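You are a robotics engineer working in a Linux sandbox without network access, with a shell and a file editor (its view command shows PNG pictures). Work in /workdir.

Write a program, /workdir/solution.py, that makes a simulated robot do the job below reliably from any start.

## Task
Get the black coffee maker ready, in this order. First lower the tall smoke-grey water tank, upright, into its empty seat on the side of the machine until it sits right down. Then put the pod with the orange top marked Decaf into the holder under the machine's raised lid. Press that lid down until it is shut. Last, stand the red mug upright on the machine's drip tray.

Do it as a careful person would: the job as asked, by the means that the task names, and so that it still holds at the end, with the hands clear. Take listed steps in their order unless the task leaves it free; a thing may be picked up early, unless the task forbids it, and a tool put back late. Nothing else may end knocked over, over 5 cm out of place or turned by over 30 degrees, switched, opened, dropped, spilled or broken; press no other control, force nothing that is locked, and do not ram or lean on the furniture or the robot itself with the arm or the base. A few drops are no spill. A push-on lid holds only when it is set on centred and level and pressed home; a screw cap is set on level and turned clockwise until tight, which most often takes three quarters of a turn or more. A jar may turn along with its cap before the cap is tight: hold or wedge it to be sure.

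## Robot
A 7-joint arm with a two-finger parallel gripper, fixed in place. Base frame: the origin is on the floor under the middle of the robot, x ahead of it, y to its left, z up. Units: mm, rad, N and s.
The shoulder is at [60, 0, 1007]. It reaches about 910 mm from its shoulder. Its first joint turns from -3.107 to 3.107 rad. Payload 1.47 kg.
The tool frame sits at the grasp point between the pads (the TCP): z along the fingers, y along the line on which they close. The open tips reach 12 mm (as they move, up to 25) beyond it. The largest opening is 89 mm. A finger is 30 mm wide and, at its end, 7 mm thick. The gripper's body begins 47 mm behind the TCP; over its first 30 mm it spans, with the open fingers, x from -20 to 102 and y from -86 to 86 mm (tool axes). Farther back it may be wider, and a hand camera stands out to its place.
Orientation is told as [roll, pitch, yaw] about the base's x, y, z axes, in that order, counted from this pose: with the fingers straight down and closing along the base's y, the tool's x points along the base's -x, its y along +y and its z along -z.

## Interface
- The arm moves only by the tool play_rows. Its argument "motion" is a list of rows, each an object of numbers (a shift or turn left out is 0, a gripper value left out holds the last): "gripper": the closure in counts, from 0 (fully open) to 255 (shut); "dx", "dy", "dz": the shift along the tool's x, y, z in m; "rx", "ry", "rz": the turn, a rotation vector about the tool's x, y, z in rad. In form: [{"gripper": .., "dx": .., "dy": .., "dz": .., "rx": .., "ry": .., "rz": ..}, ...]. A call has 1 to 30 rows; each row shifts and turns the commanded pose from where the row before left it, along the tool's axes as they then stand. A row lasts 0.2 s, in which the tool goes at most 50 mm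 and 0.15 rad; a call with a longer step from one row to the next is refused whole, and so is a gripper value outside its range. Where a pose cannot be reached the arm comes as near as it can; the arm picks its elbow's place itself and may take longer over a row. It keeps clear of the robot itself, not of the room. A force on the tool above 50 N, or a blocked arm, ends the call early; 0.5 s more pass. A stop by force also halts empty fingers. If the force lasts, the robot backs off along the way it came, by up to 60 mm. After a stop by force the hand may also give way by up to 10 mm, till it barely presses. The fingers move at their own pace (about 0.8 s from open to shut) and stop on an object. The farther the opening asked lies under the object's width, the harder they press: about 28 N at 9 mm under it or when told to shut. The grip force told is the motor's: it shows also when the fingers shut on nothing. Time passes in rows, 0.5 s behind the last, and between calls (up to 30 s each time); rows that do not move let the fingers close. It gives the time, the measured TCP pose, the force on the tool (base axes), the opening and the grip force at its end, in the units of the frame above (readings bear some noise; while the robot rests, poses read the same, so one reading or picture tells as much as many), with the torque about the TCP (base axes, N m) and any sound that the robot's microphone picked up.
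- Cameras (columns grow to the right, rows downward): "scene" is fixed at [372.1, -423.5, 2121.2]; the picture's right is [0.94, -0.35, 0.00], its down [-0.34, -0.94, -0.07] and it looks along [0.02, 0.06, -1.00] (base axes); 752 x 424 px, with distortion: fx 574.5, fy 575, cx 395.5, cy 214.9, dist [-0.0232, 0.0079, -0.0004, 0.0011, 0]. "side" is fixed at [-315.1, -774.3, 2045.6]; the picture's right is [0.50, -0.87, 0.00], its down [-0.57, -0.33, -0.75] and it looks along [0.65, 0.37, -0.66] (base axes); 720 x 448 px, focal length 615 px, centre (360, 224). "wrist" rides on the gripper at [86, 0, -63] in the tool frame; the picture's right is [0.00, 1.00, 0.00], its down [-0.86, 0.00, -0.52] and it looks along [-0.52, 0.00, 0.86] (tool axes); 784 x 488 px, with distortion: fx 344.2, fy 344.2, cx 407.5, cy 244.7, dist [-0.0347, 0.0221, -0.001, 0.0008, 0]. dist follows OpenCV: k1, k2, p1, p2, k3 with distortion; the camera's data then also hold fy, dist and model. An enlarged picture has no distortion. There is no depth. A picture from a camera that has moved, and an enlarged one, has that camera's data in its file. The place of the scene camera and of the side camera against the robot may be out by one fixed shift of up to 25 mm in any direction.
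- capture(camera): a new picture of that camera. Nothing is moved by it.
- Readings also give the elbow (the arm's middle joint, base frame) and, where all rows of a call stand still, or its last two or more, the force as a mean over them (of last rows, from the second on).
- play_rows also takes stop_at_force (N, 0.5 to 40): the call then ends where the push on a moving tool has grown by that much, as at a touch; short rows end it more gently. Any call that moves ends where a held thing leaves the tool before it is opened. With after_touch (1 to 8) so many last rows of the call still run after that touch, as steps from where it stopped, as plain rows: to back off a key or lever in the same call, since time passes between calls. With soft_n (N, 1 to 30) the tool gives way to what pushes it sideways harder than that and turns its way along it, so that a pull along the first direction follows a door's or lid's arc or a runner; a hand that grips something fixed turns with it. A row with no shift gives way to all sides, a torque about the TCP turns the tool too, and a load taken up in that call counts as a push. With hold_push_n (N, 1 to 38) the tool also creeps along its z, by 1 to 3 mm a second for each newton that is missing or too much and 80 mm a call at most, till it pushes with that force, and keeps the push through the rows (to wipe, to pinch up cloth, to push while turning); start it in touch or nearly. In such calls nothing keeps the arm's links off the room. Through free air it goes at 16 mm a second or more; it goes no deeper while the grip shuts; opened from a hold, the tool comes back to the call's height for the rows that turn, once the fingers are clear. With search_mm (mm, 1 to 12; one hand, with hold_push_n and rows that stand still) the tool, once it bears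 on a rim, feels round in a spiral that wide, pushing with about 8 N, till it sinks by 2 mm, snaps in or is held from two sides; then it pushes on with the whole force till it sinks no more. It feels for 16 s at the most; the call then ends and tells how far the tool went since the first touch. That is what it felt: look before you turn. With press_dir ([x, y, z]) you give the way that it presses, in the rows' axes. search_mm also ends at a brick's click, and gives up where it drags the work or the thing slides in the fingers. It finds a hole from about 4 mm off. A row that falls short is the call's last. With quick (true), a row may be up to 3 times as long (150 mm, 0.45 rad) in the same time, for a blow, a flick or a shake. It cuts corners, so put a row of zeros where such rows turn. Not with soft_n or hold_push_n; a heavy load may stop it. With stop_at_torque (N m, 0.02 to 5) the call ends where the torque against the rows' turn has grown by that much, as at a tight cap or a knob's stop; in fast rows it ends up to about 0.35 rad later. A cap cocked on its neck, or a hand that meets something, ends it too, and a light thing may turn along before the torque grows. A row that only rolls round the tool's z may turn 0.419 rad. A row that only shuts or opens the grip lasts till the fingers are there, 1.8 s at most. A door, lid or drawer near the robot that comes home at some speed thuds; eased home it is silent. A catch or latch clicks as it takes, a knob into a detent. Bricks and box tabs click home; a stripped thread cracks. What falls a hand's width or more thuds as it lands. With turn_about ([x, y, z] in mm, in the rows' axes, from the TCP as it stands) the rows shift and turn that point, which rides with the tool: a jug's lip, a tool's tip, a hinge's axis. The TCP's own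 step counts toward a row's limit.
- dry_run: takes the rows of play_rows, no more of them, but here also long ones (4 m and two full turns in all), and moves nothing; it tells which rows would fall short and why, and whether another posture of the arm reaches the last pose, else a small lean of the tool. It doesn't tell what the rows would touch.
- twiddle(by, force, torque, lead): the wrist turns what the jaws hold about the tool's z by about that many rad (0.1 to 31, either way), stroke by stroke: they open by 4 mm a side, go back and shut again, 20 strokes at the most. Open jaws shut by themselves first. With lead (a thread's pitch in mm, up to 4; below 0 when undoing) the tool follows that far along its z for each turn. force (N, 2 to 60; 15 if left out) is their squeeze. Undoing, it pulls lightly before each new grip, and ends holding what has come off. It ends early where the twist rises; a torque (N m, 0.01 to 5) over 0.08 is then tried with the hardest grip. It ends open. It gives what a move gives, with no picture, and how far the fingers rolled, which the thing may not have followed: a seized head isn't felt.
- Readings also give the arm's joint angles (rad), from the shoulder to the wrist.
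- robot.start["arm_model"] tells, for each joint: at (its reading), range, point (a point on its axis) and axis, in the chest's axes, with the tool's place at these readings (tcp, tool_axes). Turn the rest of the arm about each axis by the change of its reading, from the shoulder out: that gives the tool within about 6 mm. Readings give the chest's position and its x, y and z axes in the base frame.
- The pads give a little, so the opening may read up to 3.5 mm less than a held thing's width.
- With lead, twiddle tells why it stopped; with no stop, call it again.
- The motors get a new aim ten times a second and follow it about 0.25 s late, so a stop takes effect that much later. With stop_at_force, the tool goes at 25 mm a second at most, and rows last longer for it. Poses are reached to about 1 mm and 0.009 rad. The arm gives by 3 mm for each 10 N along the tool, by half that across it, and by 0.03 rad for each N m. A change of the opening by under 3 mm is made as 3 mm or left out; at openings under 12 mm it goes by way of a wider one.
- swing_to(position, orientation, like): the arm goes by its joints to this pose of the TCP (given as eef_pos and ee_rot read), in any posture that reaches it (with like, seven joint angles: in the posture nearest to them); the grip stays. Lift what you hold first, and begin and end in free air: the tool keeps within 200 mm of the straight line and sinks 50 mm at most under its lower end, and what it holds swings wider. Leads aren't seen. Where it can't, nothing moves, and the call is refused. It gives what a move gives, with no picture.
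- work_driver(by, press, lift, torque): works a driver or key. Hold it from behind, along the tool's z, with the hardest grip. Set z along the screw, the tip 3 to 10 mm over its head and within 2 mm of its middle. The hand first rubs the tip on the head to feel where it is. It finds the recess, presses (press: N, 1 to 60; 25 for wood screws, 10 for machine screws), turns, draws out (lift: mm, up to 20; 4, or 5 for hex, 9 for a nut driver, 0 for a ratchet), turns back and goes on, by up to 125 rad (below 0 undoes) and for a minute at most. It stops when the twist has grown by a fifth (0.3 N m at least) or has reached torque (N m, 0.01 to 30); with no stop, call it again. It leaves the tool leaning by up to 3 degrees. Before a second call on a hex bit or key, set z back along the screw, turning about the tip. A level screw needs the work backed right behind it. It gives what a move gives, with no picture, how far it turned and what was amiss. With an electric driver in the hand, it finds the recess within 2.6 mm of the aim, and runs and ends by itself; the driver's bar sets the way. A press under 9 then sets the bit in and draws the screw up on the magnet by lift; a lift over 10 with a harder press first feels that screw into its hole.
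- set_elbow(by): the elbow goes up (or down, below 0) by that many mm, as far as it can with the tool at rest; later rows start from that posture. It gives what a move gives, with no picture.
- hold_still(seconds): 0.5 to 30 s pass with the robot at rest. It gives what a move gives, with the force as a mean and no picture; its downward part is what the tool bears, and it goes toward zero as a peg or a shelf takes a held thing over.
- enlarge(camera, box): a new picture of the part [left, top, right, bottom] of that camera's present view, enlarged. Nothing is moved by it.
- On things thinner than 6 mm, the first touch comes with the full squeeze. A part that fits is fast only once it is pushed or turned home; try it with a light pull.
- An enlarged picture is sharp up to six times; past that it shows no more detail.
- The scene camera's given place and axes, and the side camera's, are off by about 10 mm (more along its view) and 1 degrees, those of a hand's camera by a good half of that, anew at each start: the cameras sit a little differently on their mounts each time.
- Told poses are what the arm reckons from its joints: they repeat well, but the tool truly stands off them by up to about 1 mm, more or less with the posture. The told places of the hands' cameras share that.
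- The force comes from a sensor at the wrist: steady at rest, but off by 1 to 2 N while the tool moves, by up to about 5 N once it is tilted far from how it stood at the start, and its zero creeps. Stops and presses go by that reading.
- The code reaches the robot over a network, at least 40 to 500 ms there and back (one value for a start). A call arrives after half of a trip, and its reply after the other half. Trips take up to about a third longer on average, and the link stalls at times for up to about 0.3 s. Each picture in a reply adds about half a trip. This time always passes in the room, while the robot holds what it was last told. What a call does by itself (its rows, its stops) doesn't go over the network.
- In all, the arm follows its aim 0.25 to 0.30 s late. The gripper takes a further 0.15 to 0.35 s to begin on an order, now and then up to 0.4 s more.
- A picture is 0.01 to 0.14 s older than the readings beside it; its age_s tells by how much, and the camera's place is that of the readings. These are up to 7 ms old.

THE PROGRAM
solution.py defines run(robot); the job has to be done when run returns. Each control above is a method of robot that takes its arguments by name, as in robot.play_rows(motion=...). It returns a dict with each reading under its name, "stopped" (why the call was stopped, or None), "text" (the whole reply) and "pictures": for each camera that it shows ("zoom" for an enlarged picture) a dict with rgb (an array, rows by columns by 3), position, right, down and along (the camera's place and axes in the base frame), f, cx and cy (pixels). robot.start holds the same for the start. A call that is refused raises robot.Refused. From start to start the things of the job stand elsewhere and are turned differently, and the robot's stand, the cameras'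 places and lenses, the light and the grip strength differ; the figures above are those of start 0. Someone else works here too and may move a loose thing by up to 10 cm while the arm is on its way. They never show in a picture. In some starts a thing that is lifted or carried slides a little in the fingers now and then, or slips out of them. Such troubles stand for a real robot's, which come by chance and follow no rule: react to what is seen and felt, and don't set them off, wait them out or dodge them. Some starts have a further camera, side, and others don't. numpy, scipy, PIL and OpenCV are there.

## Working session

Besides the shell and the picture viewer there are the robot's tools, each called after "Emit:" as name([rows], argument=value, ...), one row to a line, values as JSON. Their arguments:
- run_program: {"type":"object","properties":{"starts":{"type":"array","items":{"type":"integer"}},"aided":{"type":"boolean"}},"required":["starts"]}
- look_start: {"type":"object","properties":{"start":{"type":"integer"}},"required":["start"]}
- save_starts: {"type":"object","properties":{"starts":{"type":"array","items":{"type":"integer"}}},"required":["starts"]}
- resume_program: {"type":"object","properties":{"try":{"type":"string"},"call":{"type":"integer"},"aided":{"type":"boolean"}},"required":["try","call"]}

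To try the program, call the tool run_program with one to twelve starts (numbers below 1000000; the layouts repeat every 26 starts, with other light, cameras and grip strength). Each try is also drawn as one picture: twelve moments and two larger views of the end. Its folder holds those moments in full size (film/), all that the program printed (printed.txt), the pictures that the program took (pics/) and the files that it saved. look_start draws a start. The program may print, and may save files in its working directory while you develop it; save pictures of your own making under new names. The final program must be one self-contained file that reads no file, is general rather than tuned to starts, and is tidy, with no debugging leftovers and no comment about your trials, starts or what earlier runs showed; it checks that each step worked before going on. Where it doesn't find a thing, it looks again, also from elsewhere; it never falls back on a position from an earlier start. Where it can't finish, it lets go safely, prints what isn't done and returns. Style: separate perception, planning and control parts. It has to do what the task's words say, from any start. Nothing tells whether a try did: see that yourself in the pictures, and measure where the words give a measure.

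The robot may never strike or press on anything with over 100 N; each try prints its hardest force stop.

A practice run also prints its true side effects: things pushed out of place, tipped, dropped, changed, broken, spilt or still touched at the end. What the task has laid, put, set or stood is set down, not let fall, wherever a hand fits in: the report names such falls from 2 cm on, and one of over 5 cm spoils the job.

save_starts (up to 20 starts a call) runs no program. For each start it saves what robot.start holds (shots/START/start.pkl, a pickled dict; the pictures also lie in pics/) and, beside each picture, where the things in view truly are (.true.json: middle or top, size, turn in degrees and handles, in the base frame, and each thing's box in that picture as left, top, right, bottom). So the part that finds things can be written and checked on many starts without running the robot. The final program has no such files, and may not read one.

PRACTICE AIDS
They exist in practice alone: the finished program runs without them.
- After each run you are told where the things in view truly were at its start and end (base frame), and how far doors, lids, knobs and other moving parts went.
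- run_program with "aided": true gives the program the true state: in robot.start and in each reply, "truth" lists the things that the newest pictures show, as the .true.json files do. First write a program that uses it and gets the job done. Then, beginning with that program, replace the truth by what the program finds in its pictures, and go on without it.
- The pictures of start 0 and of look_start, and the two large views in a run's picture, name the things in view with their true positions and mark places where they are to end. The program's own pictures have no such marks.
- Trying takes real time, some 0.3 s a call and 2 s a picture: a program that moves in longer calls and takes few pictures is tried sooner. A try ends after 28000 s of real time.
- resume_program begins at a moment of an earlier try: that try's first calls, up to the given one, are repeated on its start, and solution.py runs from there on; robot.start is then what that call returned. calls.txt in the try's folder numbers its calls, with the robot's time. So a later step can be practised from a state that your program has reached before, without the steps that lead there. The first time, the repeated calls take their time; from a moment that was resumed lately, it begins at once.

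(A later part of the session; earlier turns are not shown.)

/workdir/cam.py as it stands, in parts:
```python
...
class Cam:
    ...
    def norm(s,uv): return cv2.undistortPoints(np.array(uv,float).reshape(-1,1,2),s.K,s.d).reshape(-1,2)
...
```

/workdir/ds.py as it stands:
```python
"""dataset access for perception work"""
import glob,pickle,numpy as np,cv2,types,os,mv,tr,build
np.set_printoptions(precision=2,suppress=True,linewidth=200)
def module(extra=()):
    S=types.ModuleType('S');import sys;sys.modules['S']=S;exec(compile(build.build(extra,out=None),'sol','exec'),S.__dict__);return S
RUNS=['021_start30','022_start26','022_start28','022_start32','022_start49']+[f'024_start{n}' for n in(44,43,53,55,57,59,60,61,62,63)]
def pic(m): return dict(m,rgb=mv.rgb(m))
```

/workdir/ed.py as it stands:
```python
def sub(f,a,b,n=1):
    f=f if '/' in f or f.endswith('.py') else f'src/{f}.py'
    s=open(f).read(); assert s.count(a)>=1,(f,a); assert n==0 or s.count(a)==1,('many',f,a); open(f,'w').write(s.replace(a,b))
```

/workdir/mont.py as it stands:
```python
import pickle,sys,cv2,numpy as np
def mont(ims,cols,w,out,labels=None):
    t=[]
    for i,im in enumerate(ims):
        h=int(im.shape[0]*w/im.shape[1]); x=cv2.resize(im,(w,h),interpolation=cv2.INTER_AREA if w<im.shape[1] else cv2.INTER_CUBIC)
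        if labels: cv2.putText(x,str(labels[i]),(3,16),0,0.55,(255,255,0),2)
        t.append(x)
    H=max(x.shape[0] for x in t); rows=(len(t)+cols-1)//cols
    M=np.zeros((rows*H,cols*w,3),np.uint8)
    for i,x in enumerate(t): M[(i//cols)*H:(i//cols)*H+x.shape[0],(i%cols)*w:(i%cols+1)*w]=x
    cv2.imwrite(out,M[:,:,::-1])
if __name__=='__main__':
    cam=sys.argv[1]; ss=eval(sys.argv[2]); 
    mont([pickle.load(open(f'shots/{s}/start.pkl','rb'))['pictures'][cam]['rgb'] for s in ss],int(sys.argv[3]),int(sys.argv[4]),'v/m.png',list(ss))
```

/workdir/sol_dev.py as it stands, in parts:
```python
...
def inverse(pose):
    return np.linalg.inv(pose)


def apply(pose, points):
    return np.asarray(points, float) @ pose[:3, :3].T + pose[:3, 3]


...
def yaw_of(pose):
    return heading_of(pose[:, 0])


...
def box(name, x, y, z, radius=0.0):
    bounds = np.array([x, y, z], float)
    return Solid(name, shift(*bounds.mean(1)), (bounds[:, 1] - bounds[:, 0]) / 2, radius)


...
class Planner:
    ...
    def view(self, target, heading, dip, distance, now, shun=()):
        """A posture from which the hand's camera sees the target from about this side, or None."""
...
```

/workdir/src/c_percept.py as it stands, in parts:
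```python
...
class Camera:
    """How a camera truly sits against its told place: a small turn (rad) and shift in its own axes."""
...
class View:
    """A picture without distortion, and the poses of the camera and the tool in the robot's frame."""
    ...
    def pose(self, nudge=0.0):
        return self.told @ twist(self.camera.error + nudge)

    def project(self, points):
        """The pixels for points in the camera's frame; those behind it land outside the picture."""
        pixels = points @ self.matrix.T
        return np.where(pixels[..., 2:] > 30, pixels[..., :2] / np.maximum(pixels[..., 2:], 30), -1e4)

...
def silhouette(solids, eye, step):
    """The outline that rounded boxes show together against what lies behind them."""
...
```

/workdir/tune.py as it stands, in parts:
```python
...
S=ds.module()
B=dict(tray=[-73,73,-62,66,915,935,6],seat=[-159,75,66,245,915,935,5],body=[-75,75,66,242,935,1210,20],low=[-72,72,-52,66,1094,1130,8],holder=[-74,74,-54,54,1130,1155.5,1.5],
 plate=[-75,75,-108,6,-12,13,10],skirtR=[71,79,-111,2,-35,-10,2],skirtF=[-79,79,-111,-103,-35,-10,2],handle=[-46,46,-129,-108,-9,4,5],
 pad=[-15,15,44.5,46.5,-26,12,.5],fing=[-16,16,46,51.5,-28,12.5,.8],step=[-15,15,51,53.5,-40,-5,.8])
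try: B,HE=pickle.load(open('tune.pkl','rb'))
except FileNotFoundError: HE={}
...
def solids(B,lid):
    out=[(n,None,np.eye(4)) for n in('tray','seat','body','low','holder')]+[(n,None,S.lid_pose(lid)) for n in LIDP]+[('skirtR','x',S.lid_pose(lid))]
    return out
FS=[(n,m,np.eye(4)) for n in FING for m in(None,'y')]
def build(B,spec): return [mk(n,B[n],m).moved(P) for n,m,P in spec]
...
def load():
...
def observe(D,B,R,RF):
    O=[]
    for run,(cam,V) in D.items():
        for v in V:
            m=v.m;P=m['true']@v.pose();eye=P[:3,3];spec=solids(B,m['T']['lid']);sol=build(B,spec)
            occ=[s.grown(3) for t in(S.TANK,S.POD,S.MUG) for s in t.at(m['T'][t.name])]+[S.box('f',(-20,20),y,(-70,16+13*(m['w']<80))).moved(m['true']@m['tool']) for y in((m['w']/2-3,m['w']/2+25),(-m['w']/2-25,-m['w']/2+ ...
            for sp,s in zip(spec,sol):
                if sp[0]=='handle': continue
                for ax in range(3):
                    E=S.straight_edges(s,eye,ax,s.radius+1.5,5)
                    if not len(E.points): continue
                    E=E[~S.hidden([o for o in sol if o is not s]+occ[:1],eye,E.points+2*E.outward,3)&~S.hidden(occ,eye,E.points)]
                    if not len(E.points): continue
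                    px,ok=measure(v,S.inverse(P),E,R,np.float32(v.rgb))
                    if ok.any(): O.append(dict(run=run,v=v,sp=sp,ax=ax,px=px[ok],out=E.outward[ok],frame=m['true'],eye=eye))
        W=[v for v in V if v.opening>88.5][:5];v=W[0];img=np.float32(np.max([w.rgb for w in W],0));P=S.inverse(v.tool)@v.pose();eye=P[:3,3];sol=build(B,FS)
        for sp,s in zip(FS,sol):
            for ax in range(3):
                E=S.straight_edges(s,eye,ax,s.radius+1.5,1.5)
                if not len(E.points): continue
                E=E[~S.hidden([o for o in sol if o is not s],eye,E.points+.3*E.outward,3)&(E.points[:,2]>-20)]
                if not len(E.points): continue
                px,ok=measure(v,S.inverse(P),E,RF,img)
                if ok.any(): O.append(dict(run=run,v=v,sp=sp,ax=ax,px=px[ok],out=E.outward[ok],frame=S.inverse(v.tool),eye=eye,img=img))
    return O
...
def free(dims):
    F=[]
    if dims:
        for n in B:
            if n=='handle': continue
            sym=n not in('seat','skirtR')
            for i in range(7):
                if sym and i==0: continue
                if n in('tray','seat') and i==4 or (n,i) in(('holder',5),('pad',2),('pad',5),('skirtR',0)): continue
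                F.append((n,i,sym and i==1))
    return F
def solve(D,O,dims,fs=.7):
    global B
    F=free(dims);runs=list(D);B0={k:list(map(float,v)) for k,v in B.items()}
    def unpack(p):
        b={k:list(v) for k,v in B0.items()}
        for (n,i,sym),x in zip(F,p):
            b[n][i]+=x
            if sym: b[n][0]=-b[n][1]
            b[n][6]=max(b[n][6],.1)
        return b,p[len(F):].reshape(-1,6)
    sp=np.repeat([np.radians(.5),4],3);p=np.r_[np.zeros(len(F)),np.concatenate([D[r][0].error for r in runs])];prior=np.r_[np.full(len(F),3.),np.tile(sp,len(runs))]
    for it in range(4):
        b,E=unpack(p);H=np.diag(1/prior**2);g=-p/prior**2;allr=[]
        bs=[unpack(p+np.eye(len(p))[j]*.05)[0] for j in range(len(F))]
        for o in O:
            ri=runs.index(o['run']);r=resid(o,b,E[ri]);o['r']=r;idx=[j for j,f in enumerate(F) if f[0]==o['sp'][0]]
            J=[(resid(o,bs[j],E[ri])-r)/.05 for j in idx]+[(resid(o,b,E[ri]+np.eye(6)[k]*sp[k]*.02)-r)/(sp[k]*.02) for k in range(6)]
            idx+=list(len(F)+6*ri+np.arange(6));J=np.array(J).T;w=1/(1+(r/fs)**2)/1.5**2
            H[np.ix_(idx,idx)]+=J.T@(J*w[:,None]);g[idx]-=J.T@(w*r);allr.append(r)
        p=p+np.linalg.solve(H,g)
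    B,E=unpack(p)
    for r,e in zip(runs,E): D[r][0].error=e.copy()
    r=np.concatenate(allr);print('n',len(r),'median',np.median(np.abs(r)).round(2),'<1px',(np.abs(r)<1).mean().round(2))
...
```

```bash
cd /workdir && sed -i 's/sp=np.repeat(\[np.radians(.5),4\],3)/sp=np.r_[np.radians([.4]*3),3,3,7]/' tune.py && OMP_NUM_THREADS=1 python3 tune.py "[(4,10,1,1.2),(3,5,1,.7),(2.5,3,1,.6)]" && cat > tv.py <<'E'
from tune import *
import tune
from mont import mont
def draw(im,view,frame,E,k,off,col=(0,255,0)):
    for p in view.project(S.apply(frame,E.points)):
        cv2.circle(im,tuple(np.round(((p-off+.5)*k-.5)*16).astype(int).clip(-90000,90000).tolist()),18,col,-1,cv2.LINE_AA,4)
ims=[]
for run,i in eval(sys.argv[1]):
    M=mv.load(run);m=M[i];cam=S.Camera(.5,4);cam.error=HE[run];v=S.View(ds.pic(m),cam,m['tool'],m['w']);P=m['true']@v.pose()
    x0,y0,x1,y1=eval(sys.argv[2]);k=int(sys.argv[3])
    im=(255*(v.rgb.clip(0,255)[y0:y1,x0:x1]/255)**.6).astype(np.uint8);im=cv2.resize(im,None,fx=k,fy=k,interpolation=cv2.INTER_CUBIC)
    draw(im,v,S.inverse(P),S.silhouette(build(B,solids(B,m['T']['lid'])),P[:3,3],6),k,(x0,y0))
    P=S.inverse(v.tool)@v.pose();draw(im,v,S.inverse(P),S.silhouette(build(B,FS),P[:3,3],1.5),k,(x0,y0),(0,255,255))
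    ims.append(im)
mont(ims,2,ims[0].shape[1],'v/m.png')
E
OMP_NUM_THREADS=1 python3 tv.py "[('024_start55',2),('024_start55',3),('024_start59',1),('024_start62',3)]" "(160,0,660,488)" 2
```

```text
n 15440 median 0.34 <1px 0.86
n 13873 median 0.34 <1px 0.87
n 13038 median 0.31 <1px 0.9
021_start30 [ 0.44  0.22 -0.59] [ 0.02  0.93 -1.62]
022_start26 [-0.33 -0.7   0.15] [-0.19 -3.35 11.66]
022_start28 [-0.08 -0.08 -0.41] [-0.86  0.08  1.41]
022_start32 [-0.    0.05 -0.1 ] [ 2.94 -3.39  4.71]
022_start49 [-0.   -0.36  0.58] [0.74 0.21 3.3 ]
024_start44 [0.87 0.23 0.51] [ 3.6   3.43 -4.22]
024_start43 [-0.35  0.6   0.59] [-4.6  -3.47  1.88]
024_start53 [-0.02  0.21 -0.18] [-0.55  1.62  2.36]
024_start55 [ 0.25  0.29 -0.02] [-2.71 -2.74  9.05]
024_start57 [ 0.01 -0.67  0.41] [-2.39  2.3   3.22]
024_start59 [-0.29 -0.07 -0.28] [ 0.62 -6.86 20.82]
024_start60 [ 0.35 -0.05  0.15] [-0.26  6.05  1.77]
024_start61 [ 0.09 -0.08  0.48] [ 1.53  1.67 -1.88]
024_start62 [-0.03 -0.14 -0.01] [ 1.11  0.05 -9.99]
024_start63 [0.21 0.56 0.26] [-3.73  4.82  7.95]
mean [ 0.07 -0.    0.1  -0.32  0.09  3.36] sd [0.31 0.37 0.36 2.22 3.39 6.96]
tray [-74.2, 74.2, -64.9, 66.0, 915.0, 936.1, 9.5] 6432 0.29
seat [-154.9, 79.5, 58.0, 251.9, 915.0, 949.0, 17.1] 740 0.28
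body [-80.1, 80.1, 58.3, 245.5, 939.3, 1211.1, 23.5] 2047 0.45
low [-73.9, 73.9, -54.7, 66.0, 1091.4, 1129.5, 9.2] 879 0.35
holder [-74.6, 74.6, -55.8, 57.5, 1130.6, 1155.5, 3.1] 1643 0.26
plate [-73.8, 73.8, -105.1, 10.5, -12.3, 10.1, 6.8] 338 0.38
skirtR [71.0, 87.9, -110.0, 11.8, -33.0, -8.6, 6.4] 254 0.68
skirtF [-74.7, 74.7, -109.1, -102.5, -34.9, -7.6, 3.6] 10 0.48
handle [-46.0, 46.0, -129.0, -108.0, -9.0, 4.0, 5.0] 0 0
pad [-15.8, 15.8, 44.5, 47.0, -26.0, 12.0, 4.5] 23 0.5
fing [-15.1, 15.1, 46.0, 52.3, -28.0, 10.9, 0.9] 344 0.17
step [-7.0, 7.0, 51.0, 59.5, -40.0, 0.9, 1.4] 328 0.12sol:417: RuntimeWarning: invalid value encountered in arcsin
sol:419: RuntimeWarning: invalid value encountered in scalar divide
```

View /workdir/v/m.png

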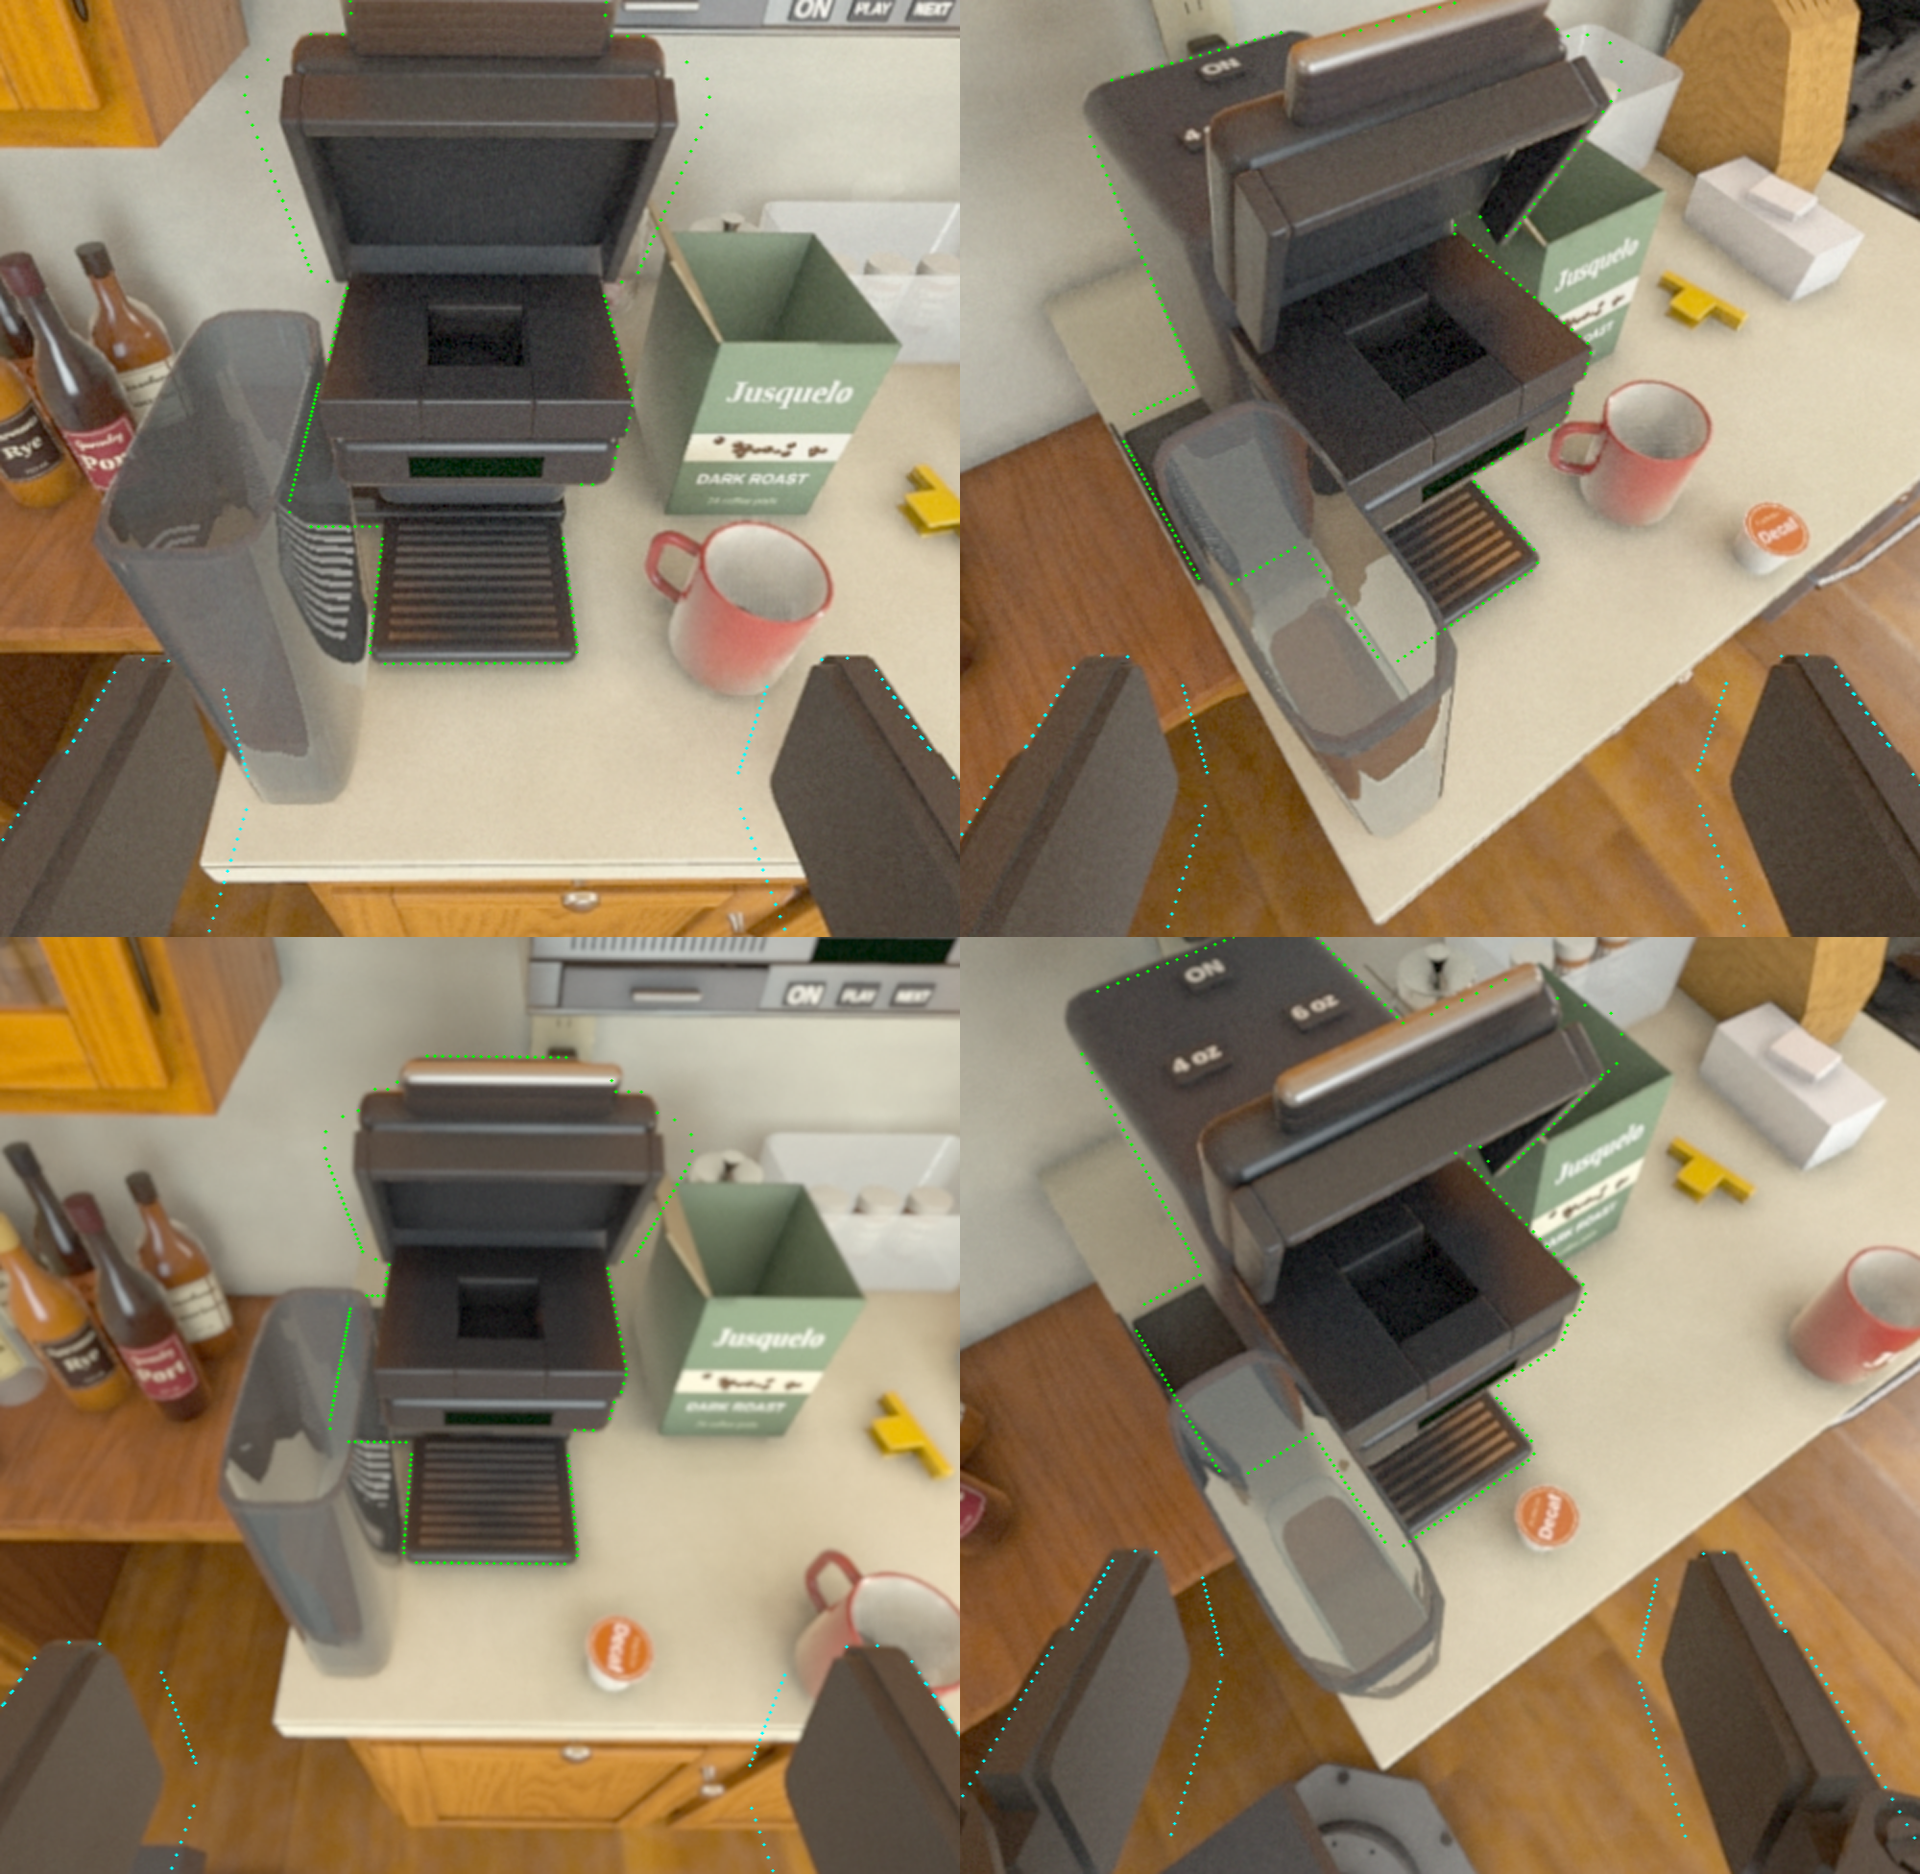

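```bash
cd /workdir && python3 - <<'E'
from ed import sub
sub('tune.py',"try: B,HE=pickle.load(open('tune.pkl','rb'))","B.update(lipL=[-159,-155,66,245,930,952,1.5],lipF=[-159,-78,66,70,930,952,1.5],pad=[-15,15,44.5,46.5,-26,12,1],fing=[-15,15,46,52,-28,11.5,1],step=[-15,15,51,53.5,-40,-5,1])\nB00={k:list(v) for k,v in B.items()}\ntry: B1,HE=pickle.load(open('tune.pkl','rb'));B=B1 if 'lipL' in B1 else B")
sub('tune.py',"('tray','seat','body','low','holder')]","('tray','seat','body','low','holder','lipL','lipF')]")
sub('tune.py',"+[S.box('lip',(-162,-75),(64,247),(930,955))]","")
sub('tune.py',"sym=n not in('seat','skirtR')","sym=n not in('seat','skirtR','lipL','lipF')")
sub('tune.py',"or (n,i) in(('holder',5)","or i==6 and n in('pad','fing','step','skirtR','skirtF','lipL','lipF') or n=='step' and i==1 or (n,i) in(('holder',5)")
sub('tune.py',"B0={k:list(map(float,v)) for k,v in B.items()}","B0={k:list(map(float,v)) for k,v in B00.items()}")
sub('tune.py',"p=np.r_[np.zeros(len(F)),","p=np.r_[[B[n][i]-B0[n][i] for n,i,_ in F],")
sub('tune.py',"np.full(len(F),3.)","np.full(len(F),1.)")
sub('tune.py',"            if n=='handle': continue\n            sym","            sym")
sub('tune.py',"                if sp[0]=='handle': continue\n","")
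E
OMP_NUM_THREADS=1 python3 tune.py "[(4,8,1,1.5),(4,5,1,1),(3,3,1,.7),(2.5,3,1,.6)]" && OMP_NUM_THREADS=1 python3 tv.py "[('024_start55',4),('024_start57',3),('024_start59',2),('024_start62',3)]" "(160,0,660,488)" 2
```

```text
n 18918 median 0.34 <1px 0.85
n 21320 median 0.35 <1px 0.84
n 21263 median 0.33 <1px 0.86
n 20526 median 0.32 <1px 0.89
021_start30 [ 0.41  0.2  -0.59] [-0.04  0.69 -1.73]
022_start26 [-0.36 -0.68  0.12] [-0.38 -3.68 11.64]
022_start28 [-0.1  -0.11 -0.39] [-0.77 -0.28  1.49]
022_start32 [-0.01  0.04 -0.1 ] [ 2.91 -3.59  4.84]
022_start49 [-0.02 -0.36  0.61] [ 0.71 -0.13  3.54]
024_start44 [0.79 0.24 0.52] [ 3.49  2.71 -3.57]
024_start43 [-0.39  0.56  0.63] [-4.54 -3.98  2.2 ]
024_start53 [-0.06  0.29 -0.12] [-0.63  1.11  2.79]
024_start55 [ 0.26  0.29 -0.07] [-2.8  -2.82  8.84]
024_start57 [-0.04 -0.65  0.38] [-2.56  1.95  3.19]
024_start59 [-0.31 -0.07 -0.3 ] [ 0.56 -7.27 21.16]
024_start60 [ 0.31 -0.01  0.16] [-0.4   5.62  1.92]
024_start61 [ 0.08 -0.08  0.5 ] [ 1.52  1.41 -1.78]
024_start62 [-0.   -0.1   0.02] [ 0.99  0.16 -9.48]
024_start63 [0.17 0.55 0.24] [-3.75  4.56  7.89]
mean [ 0.05  0.01  0.11 -0.38 -0.24  3.53] sd [0.3  0.36 0.36 2.2  3.36 6.88]
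tray [-74.1, 74.1, -64.2, 66.0, 915.0, 935.6, 8.6] 6655 0.31
seat [-159.0, 76.2, 66.2, 244.5, 915.0, 934.7, 6.0] 2808 0.33
body [-80.0, 80.0, 64.3, 245.1, 935.3, 1210.4, 21.3] 2311 0.51
low [-73.5, 73.5, -54.0, 66.0, 1091.9, 1129.8, 7.2] 971 0.34
holder [-74.5, 74.5, -55.5, 54.0, 1130.3, 1155.5, 2.8] 1743 0.26
plate [-74.2, 74.2, -106.4, 6.1, -12.1, 11.3, 10.9] 545 0.4
skirtR [71.0, 75.2, -111.0, 4.4, -35.5, -10.0, 2.0] 2078 0.32
skirtF [-79.0, 79.0, -110.8, -102.2, -35.8, -10.0, 2.0] 22 0.92
handle [-48.1, 48.1, -127.3, -108.0, -9.3, 3.2, 5.3] 84 0.51
pad [-15.6, 15.6, 44.5, 46.5, -26.0, 12.0, 1.0] 993 0.19
fing [-15.2, 15.2, 46.0, 52.4, -28.0, 11.4, 1.0] 300 0.17
step [-15.0, 15.0, 51.0, 53.4, -40.0, -5.0, 1.0] 241 0.39
lipL [-158.4, -154.8, 65.9, 244.5, 929.8, 949.8, 1.5] 1411 0.3
lipF [-158.4, -78.0, 66.2, 70.0, 930.0, 950.6, 1.5] 364 0.25
```

View /workdir/v/m.png

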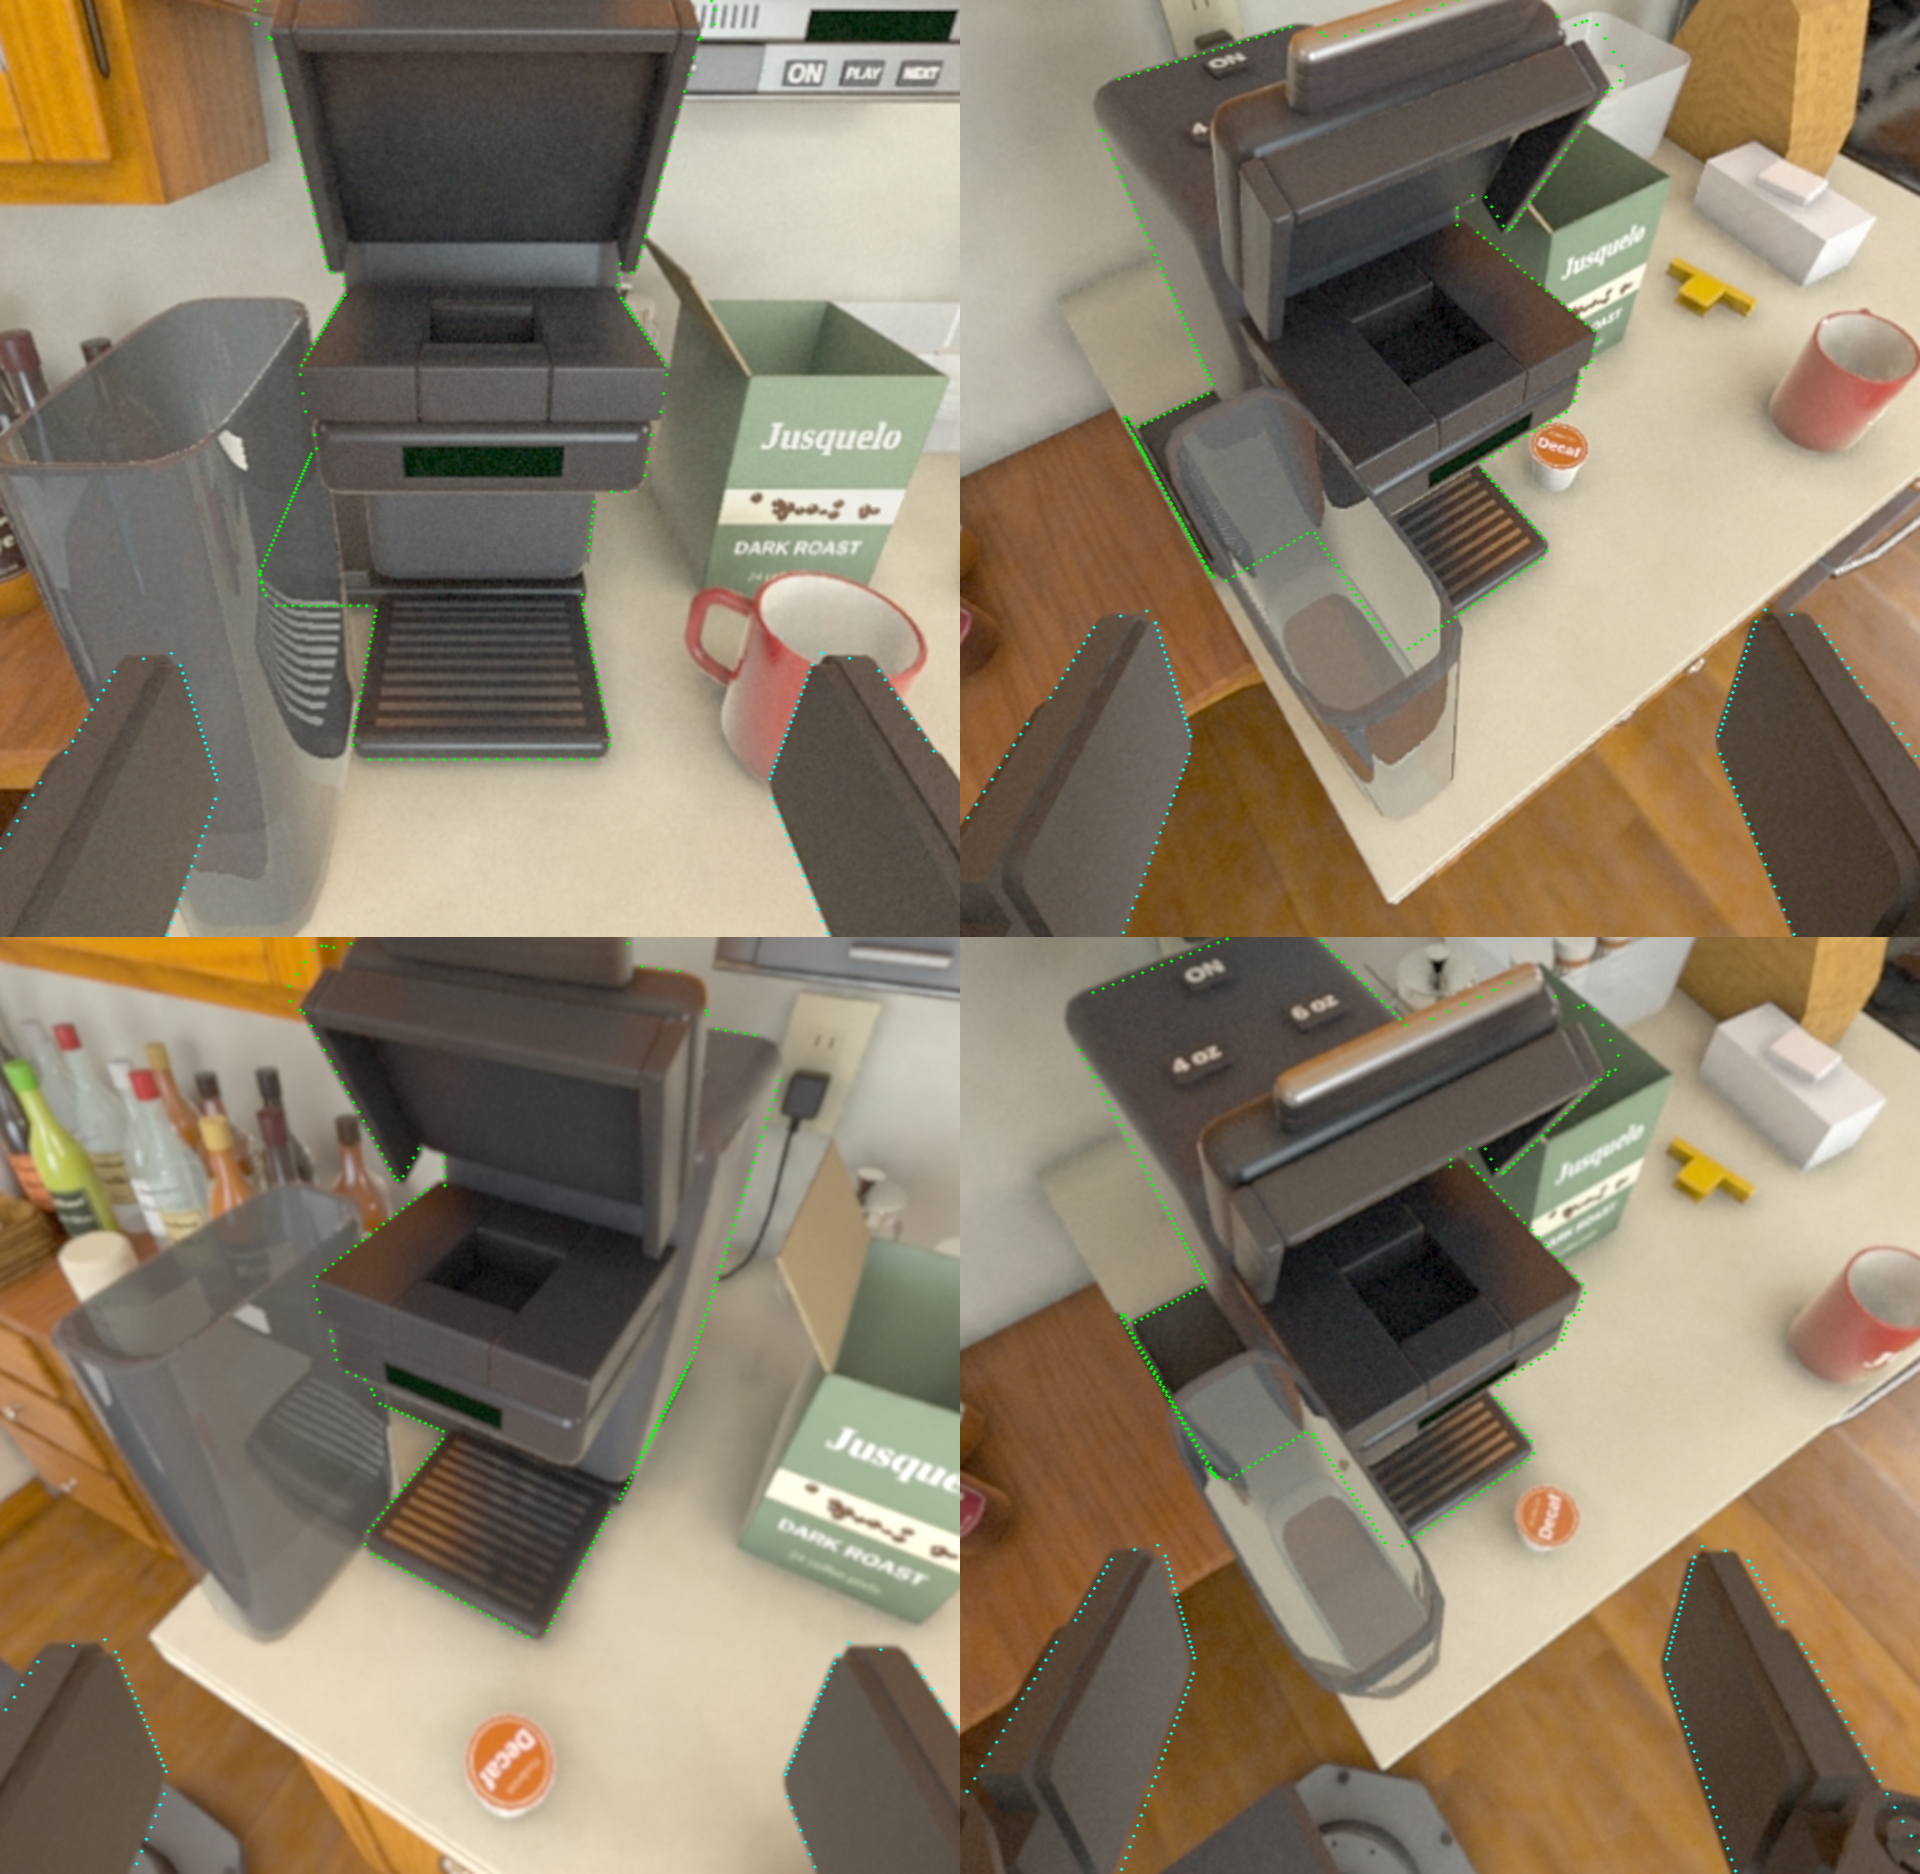

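```bash
cd /workdir && OMP_NUM_THREADS=1 python3 - <<'E'
import ds,mv,numpy as np
S=ds.module()
for run in ds.RUNS:
    M=mv.load(run);prev=None;out=[]
    for m in M:
        if m['cam']!='wrist': continue
        T=m['true']@m['tool']
        if m['tag']=='check_place':
            n=min(('tank','pod','mug'),key=lambda n:np.linalg.norm(S.apply(m['T'][n],(0,0,dict(tank=240,pod=40,mug=60)[n]))-T[:3,3]));ref=S.inverse(T)@m['T'][n];last=np.zeros(5);first=True
        if m['tag']=='in_hand':
            P=m['T'][n];D=S.inverse(T@ref)@P;d=np.r_[P[:3,3]-(T@ref)[:3,3],S.yaw_of(D)*(n!='pod'),m['T'][n+'_tilt']]
            if np.abs(d-last).max()>1.5: out.append(f"{n}{'^' if first else ''} t{m['t']:.0f} {d.round(1).tolist()} w{m['w']}");last=d
            first=False
    print(run,' | '.join(out))
E
```

```text
021_start30 mug^ t200 [0.4, 1.7, -1.5, -0.9, 2.0] w11.2 | mug t206 [-1.8, 2.5, -2.8, 0.2, 2.0] w10.8 | mug^ t246 [1.3, -0.1, 1.8, -0.1, 0.0] w10.8 | mug t249 [-0.0, -0.5, -0.4, 0.1, 1.0] w10.8
022_start26 tank^ t75 [2.0, -0.1, -0.0, -0.0, 0.0] w3.1 | tank t77 [-1.4, 1.4, 0.5, -0.2, 0.0] w3.1 | tank t79 [-1.3, -0.1, 0.6, -0.1, 0.0] w3.1 | mug^ t229 [0.5, 0.7, 1.6, 0.1, 0.0] w10.9 | mug t233 [-0.4, 0.7, -0.4, 0.6, 1.0] w10.9
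022_start28 tank^ t39 [1.8, 0.9, -0.1, 0.1, 1.0] w3.2 | tank t47 [0.3, -0.2, -5.3, -0.2, 0.0] w3.2
022_start32 tank t60 [-1.1, -3.0, -0.9, -0.4, 0.0] w3.1 | tank t66 [2.2, -2.0, -0.3, -0.1, 1.0] w3.1 | tank^ t99 [0.9, 0.7, 2.6, 1.1, 1.0] w3.1 | tank t100 [-0.8, 0.1, 0.1, 1.3, 1.0] w3.1 | tank t131 [-0.4, -1.5, -12.4, 0.2, 0.0] w3.1 | tank t135 [-3.5, -14.3, -17.4, 1.1, 5.0] w3.1
022_start49 mug^ t232 [-0.4, 0.3, 1.7, 0.1, 0.0] w10.9 | mug t234 [-0.5, -0.6, -0.0, 0.0, 0.0] w10.9
024_start44 tank t87 [1.9, -0.9, -0.9, -0.3, 0.0] w3.1 | tank^ t126 [3.6, 0.7, 0.3, -0.0, 0.0] w3.1 | tank t129 [1.6, -1.1, 0.5, 0.6, 0.0] w3.1
024_start43 tank t52 [-0.1, 1.7, -0.2, 1.1, 0.0] w3.2 | tank t60 [-1.8, -1.5, -3.6, 0.8, 0.0] w3.2 | tank t62 [-0.5, 0.0, -4.5, 0.7, 0.0] w3.2 | tank t69 [-2.3, -0.4, -8.8, 0.3, 0.0] w3.2 | tank t70 [-0.4, -0.5, -8.7, 1.2, 1.0] w3.2 | mug^ t273 [1.2, 0.2, 2.4, -0.0, 0.0] w81.6
024_start53 tank^ t44 [2.1, -0.4, 0.1, -0.0, 0.0] w3.1 | tank t46 [-0.1, -0.8, -0.0, 0.0, 0.0] w3.1 | pod t122 [-0.7, -0.2, 0.3, 0.0, 2.0] w46.3
024_start55 tank^ t36 [1.5, 1.3, 0.0, 0.0, 1.0] w3.2 | tank t68 [-0.6, -0.3, -5.9, 0.4, 0.0] w3.2
024_start57 tank^ t39 [1.8, 1.6, 0.8, -0.1, 1.0] w3.2 | tank t40 [-0.7, 0.5, -0.3, 0.9, 0.0] w3.2 | tank t47 [1.3, 0.3, 0.2, -0.1, 0.0] w3.2 | tank t54 [-0.4, 0.7, -0.4, 0.0, 0.0] w3.2 | mug t167 [-0.9, -2.4, -2.8, 2.7, 1.0] w81.3 | mug t172 [-2.8, -4.5, -3.0, 6.9, 2.0] w80.5 | mug t200 [0.5, -2.1, -0.1, -2.2, 1.0] w79.1
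024_start59 tank t64 [-0.2, 0.5, -2.9, -0.1, 0.0] w3.2 | pod t106 [0.9, -0.3, -0.2, 0.0, 2.0] w46.4 | pod t119 [-0.1, -0.8, 1.0, 0.0, 0.0] w46.4 | mug t189 [1.6, 0.4, -0.2, -0.1, 0.0] w80.0
024_start60 tank^ t59 [2.4, 0.4, 0.4, 0.0, 0.0] w3.1 | tank t61 [-0.9, 0.3, -0.9, -0.1, 0.0] w3.1 | tank t70 [1.3, 0.7, -1.0, 0.1, 1.0] w3.1 | tank t76 [-0.5, 0.6, -0.7, -0.0, 0.0] w3.1
024_start61 tank t42 [-0.4, 1.6, 0.1, -0.0, 0.0] w3.1 | tank t44 [-0.7, -0.1, -1.3, 0.1, 1.0] w3.1 | tank t48 [0.5, -0.2, -6.3, 0.2, 1.0] w3.1 | mug^ t177 [0.6, 1.6, 0.7, -0.2, 0.0] w10.9
024_start62 tank t42 [0.4, -0.6, -6.2, -0.1, 0.0] w3.1 | pod t76 [-1.7, 0.2, 0.3, 0.0, 0.0] w45.9 | mug t156 [-1.1, -0.9, -0.8, 4.1, 0.0] w79.6
024_start63 tank^ t62 [0.8, -1.6, 0.7, -0.2, 0.0] w3.2 | tank t63 [-0.1, 0.7, 0.2, 0.1, 0.0] w3.2 | pod t132 [-1.5, 0.3, 0.6, 0.0, 0.0] w44.5 | mug t220 [-1.6, 0.4, -0.6, 1.0, 0.0] w80.0
```

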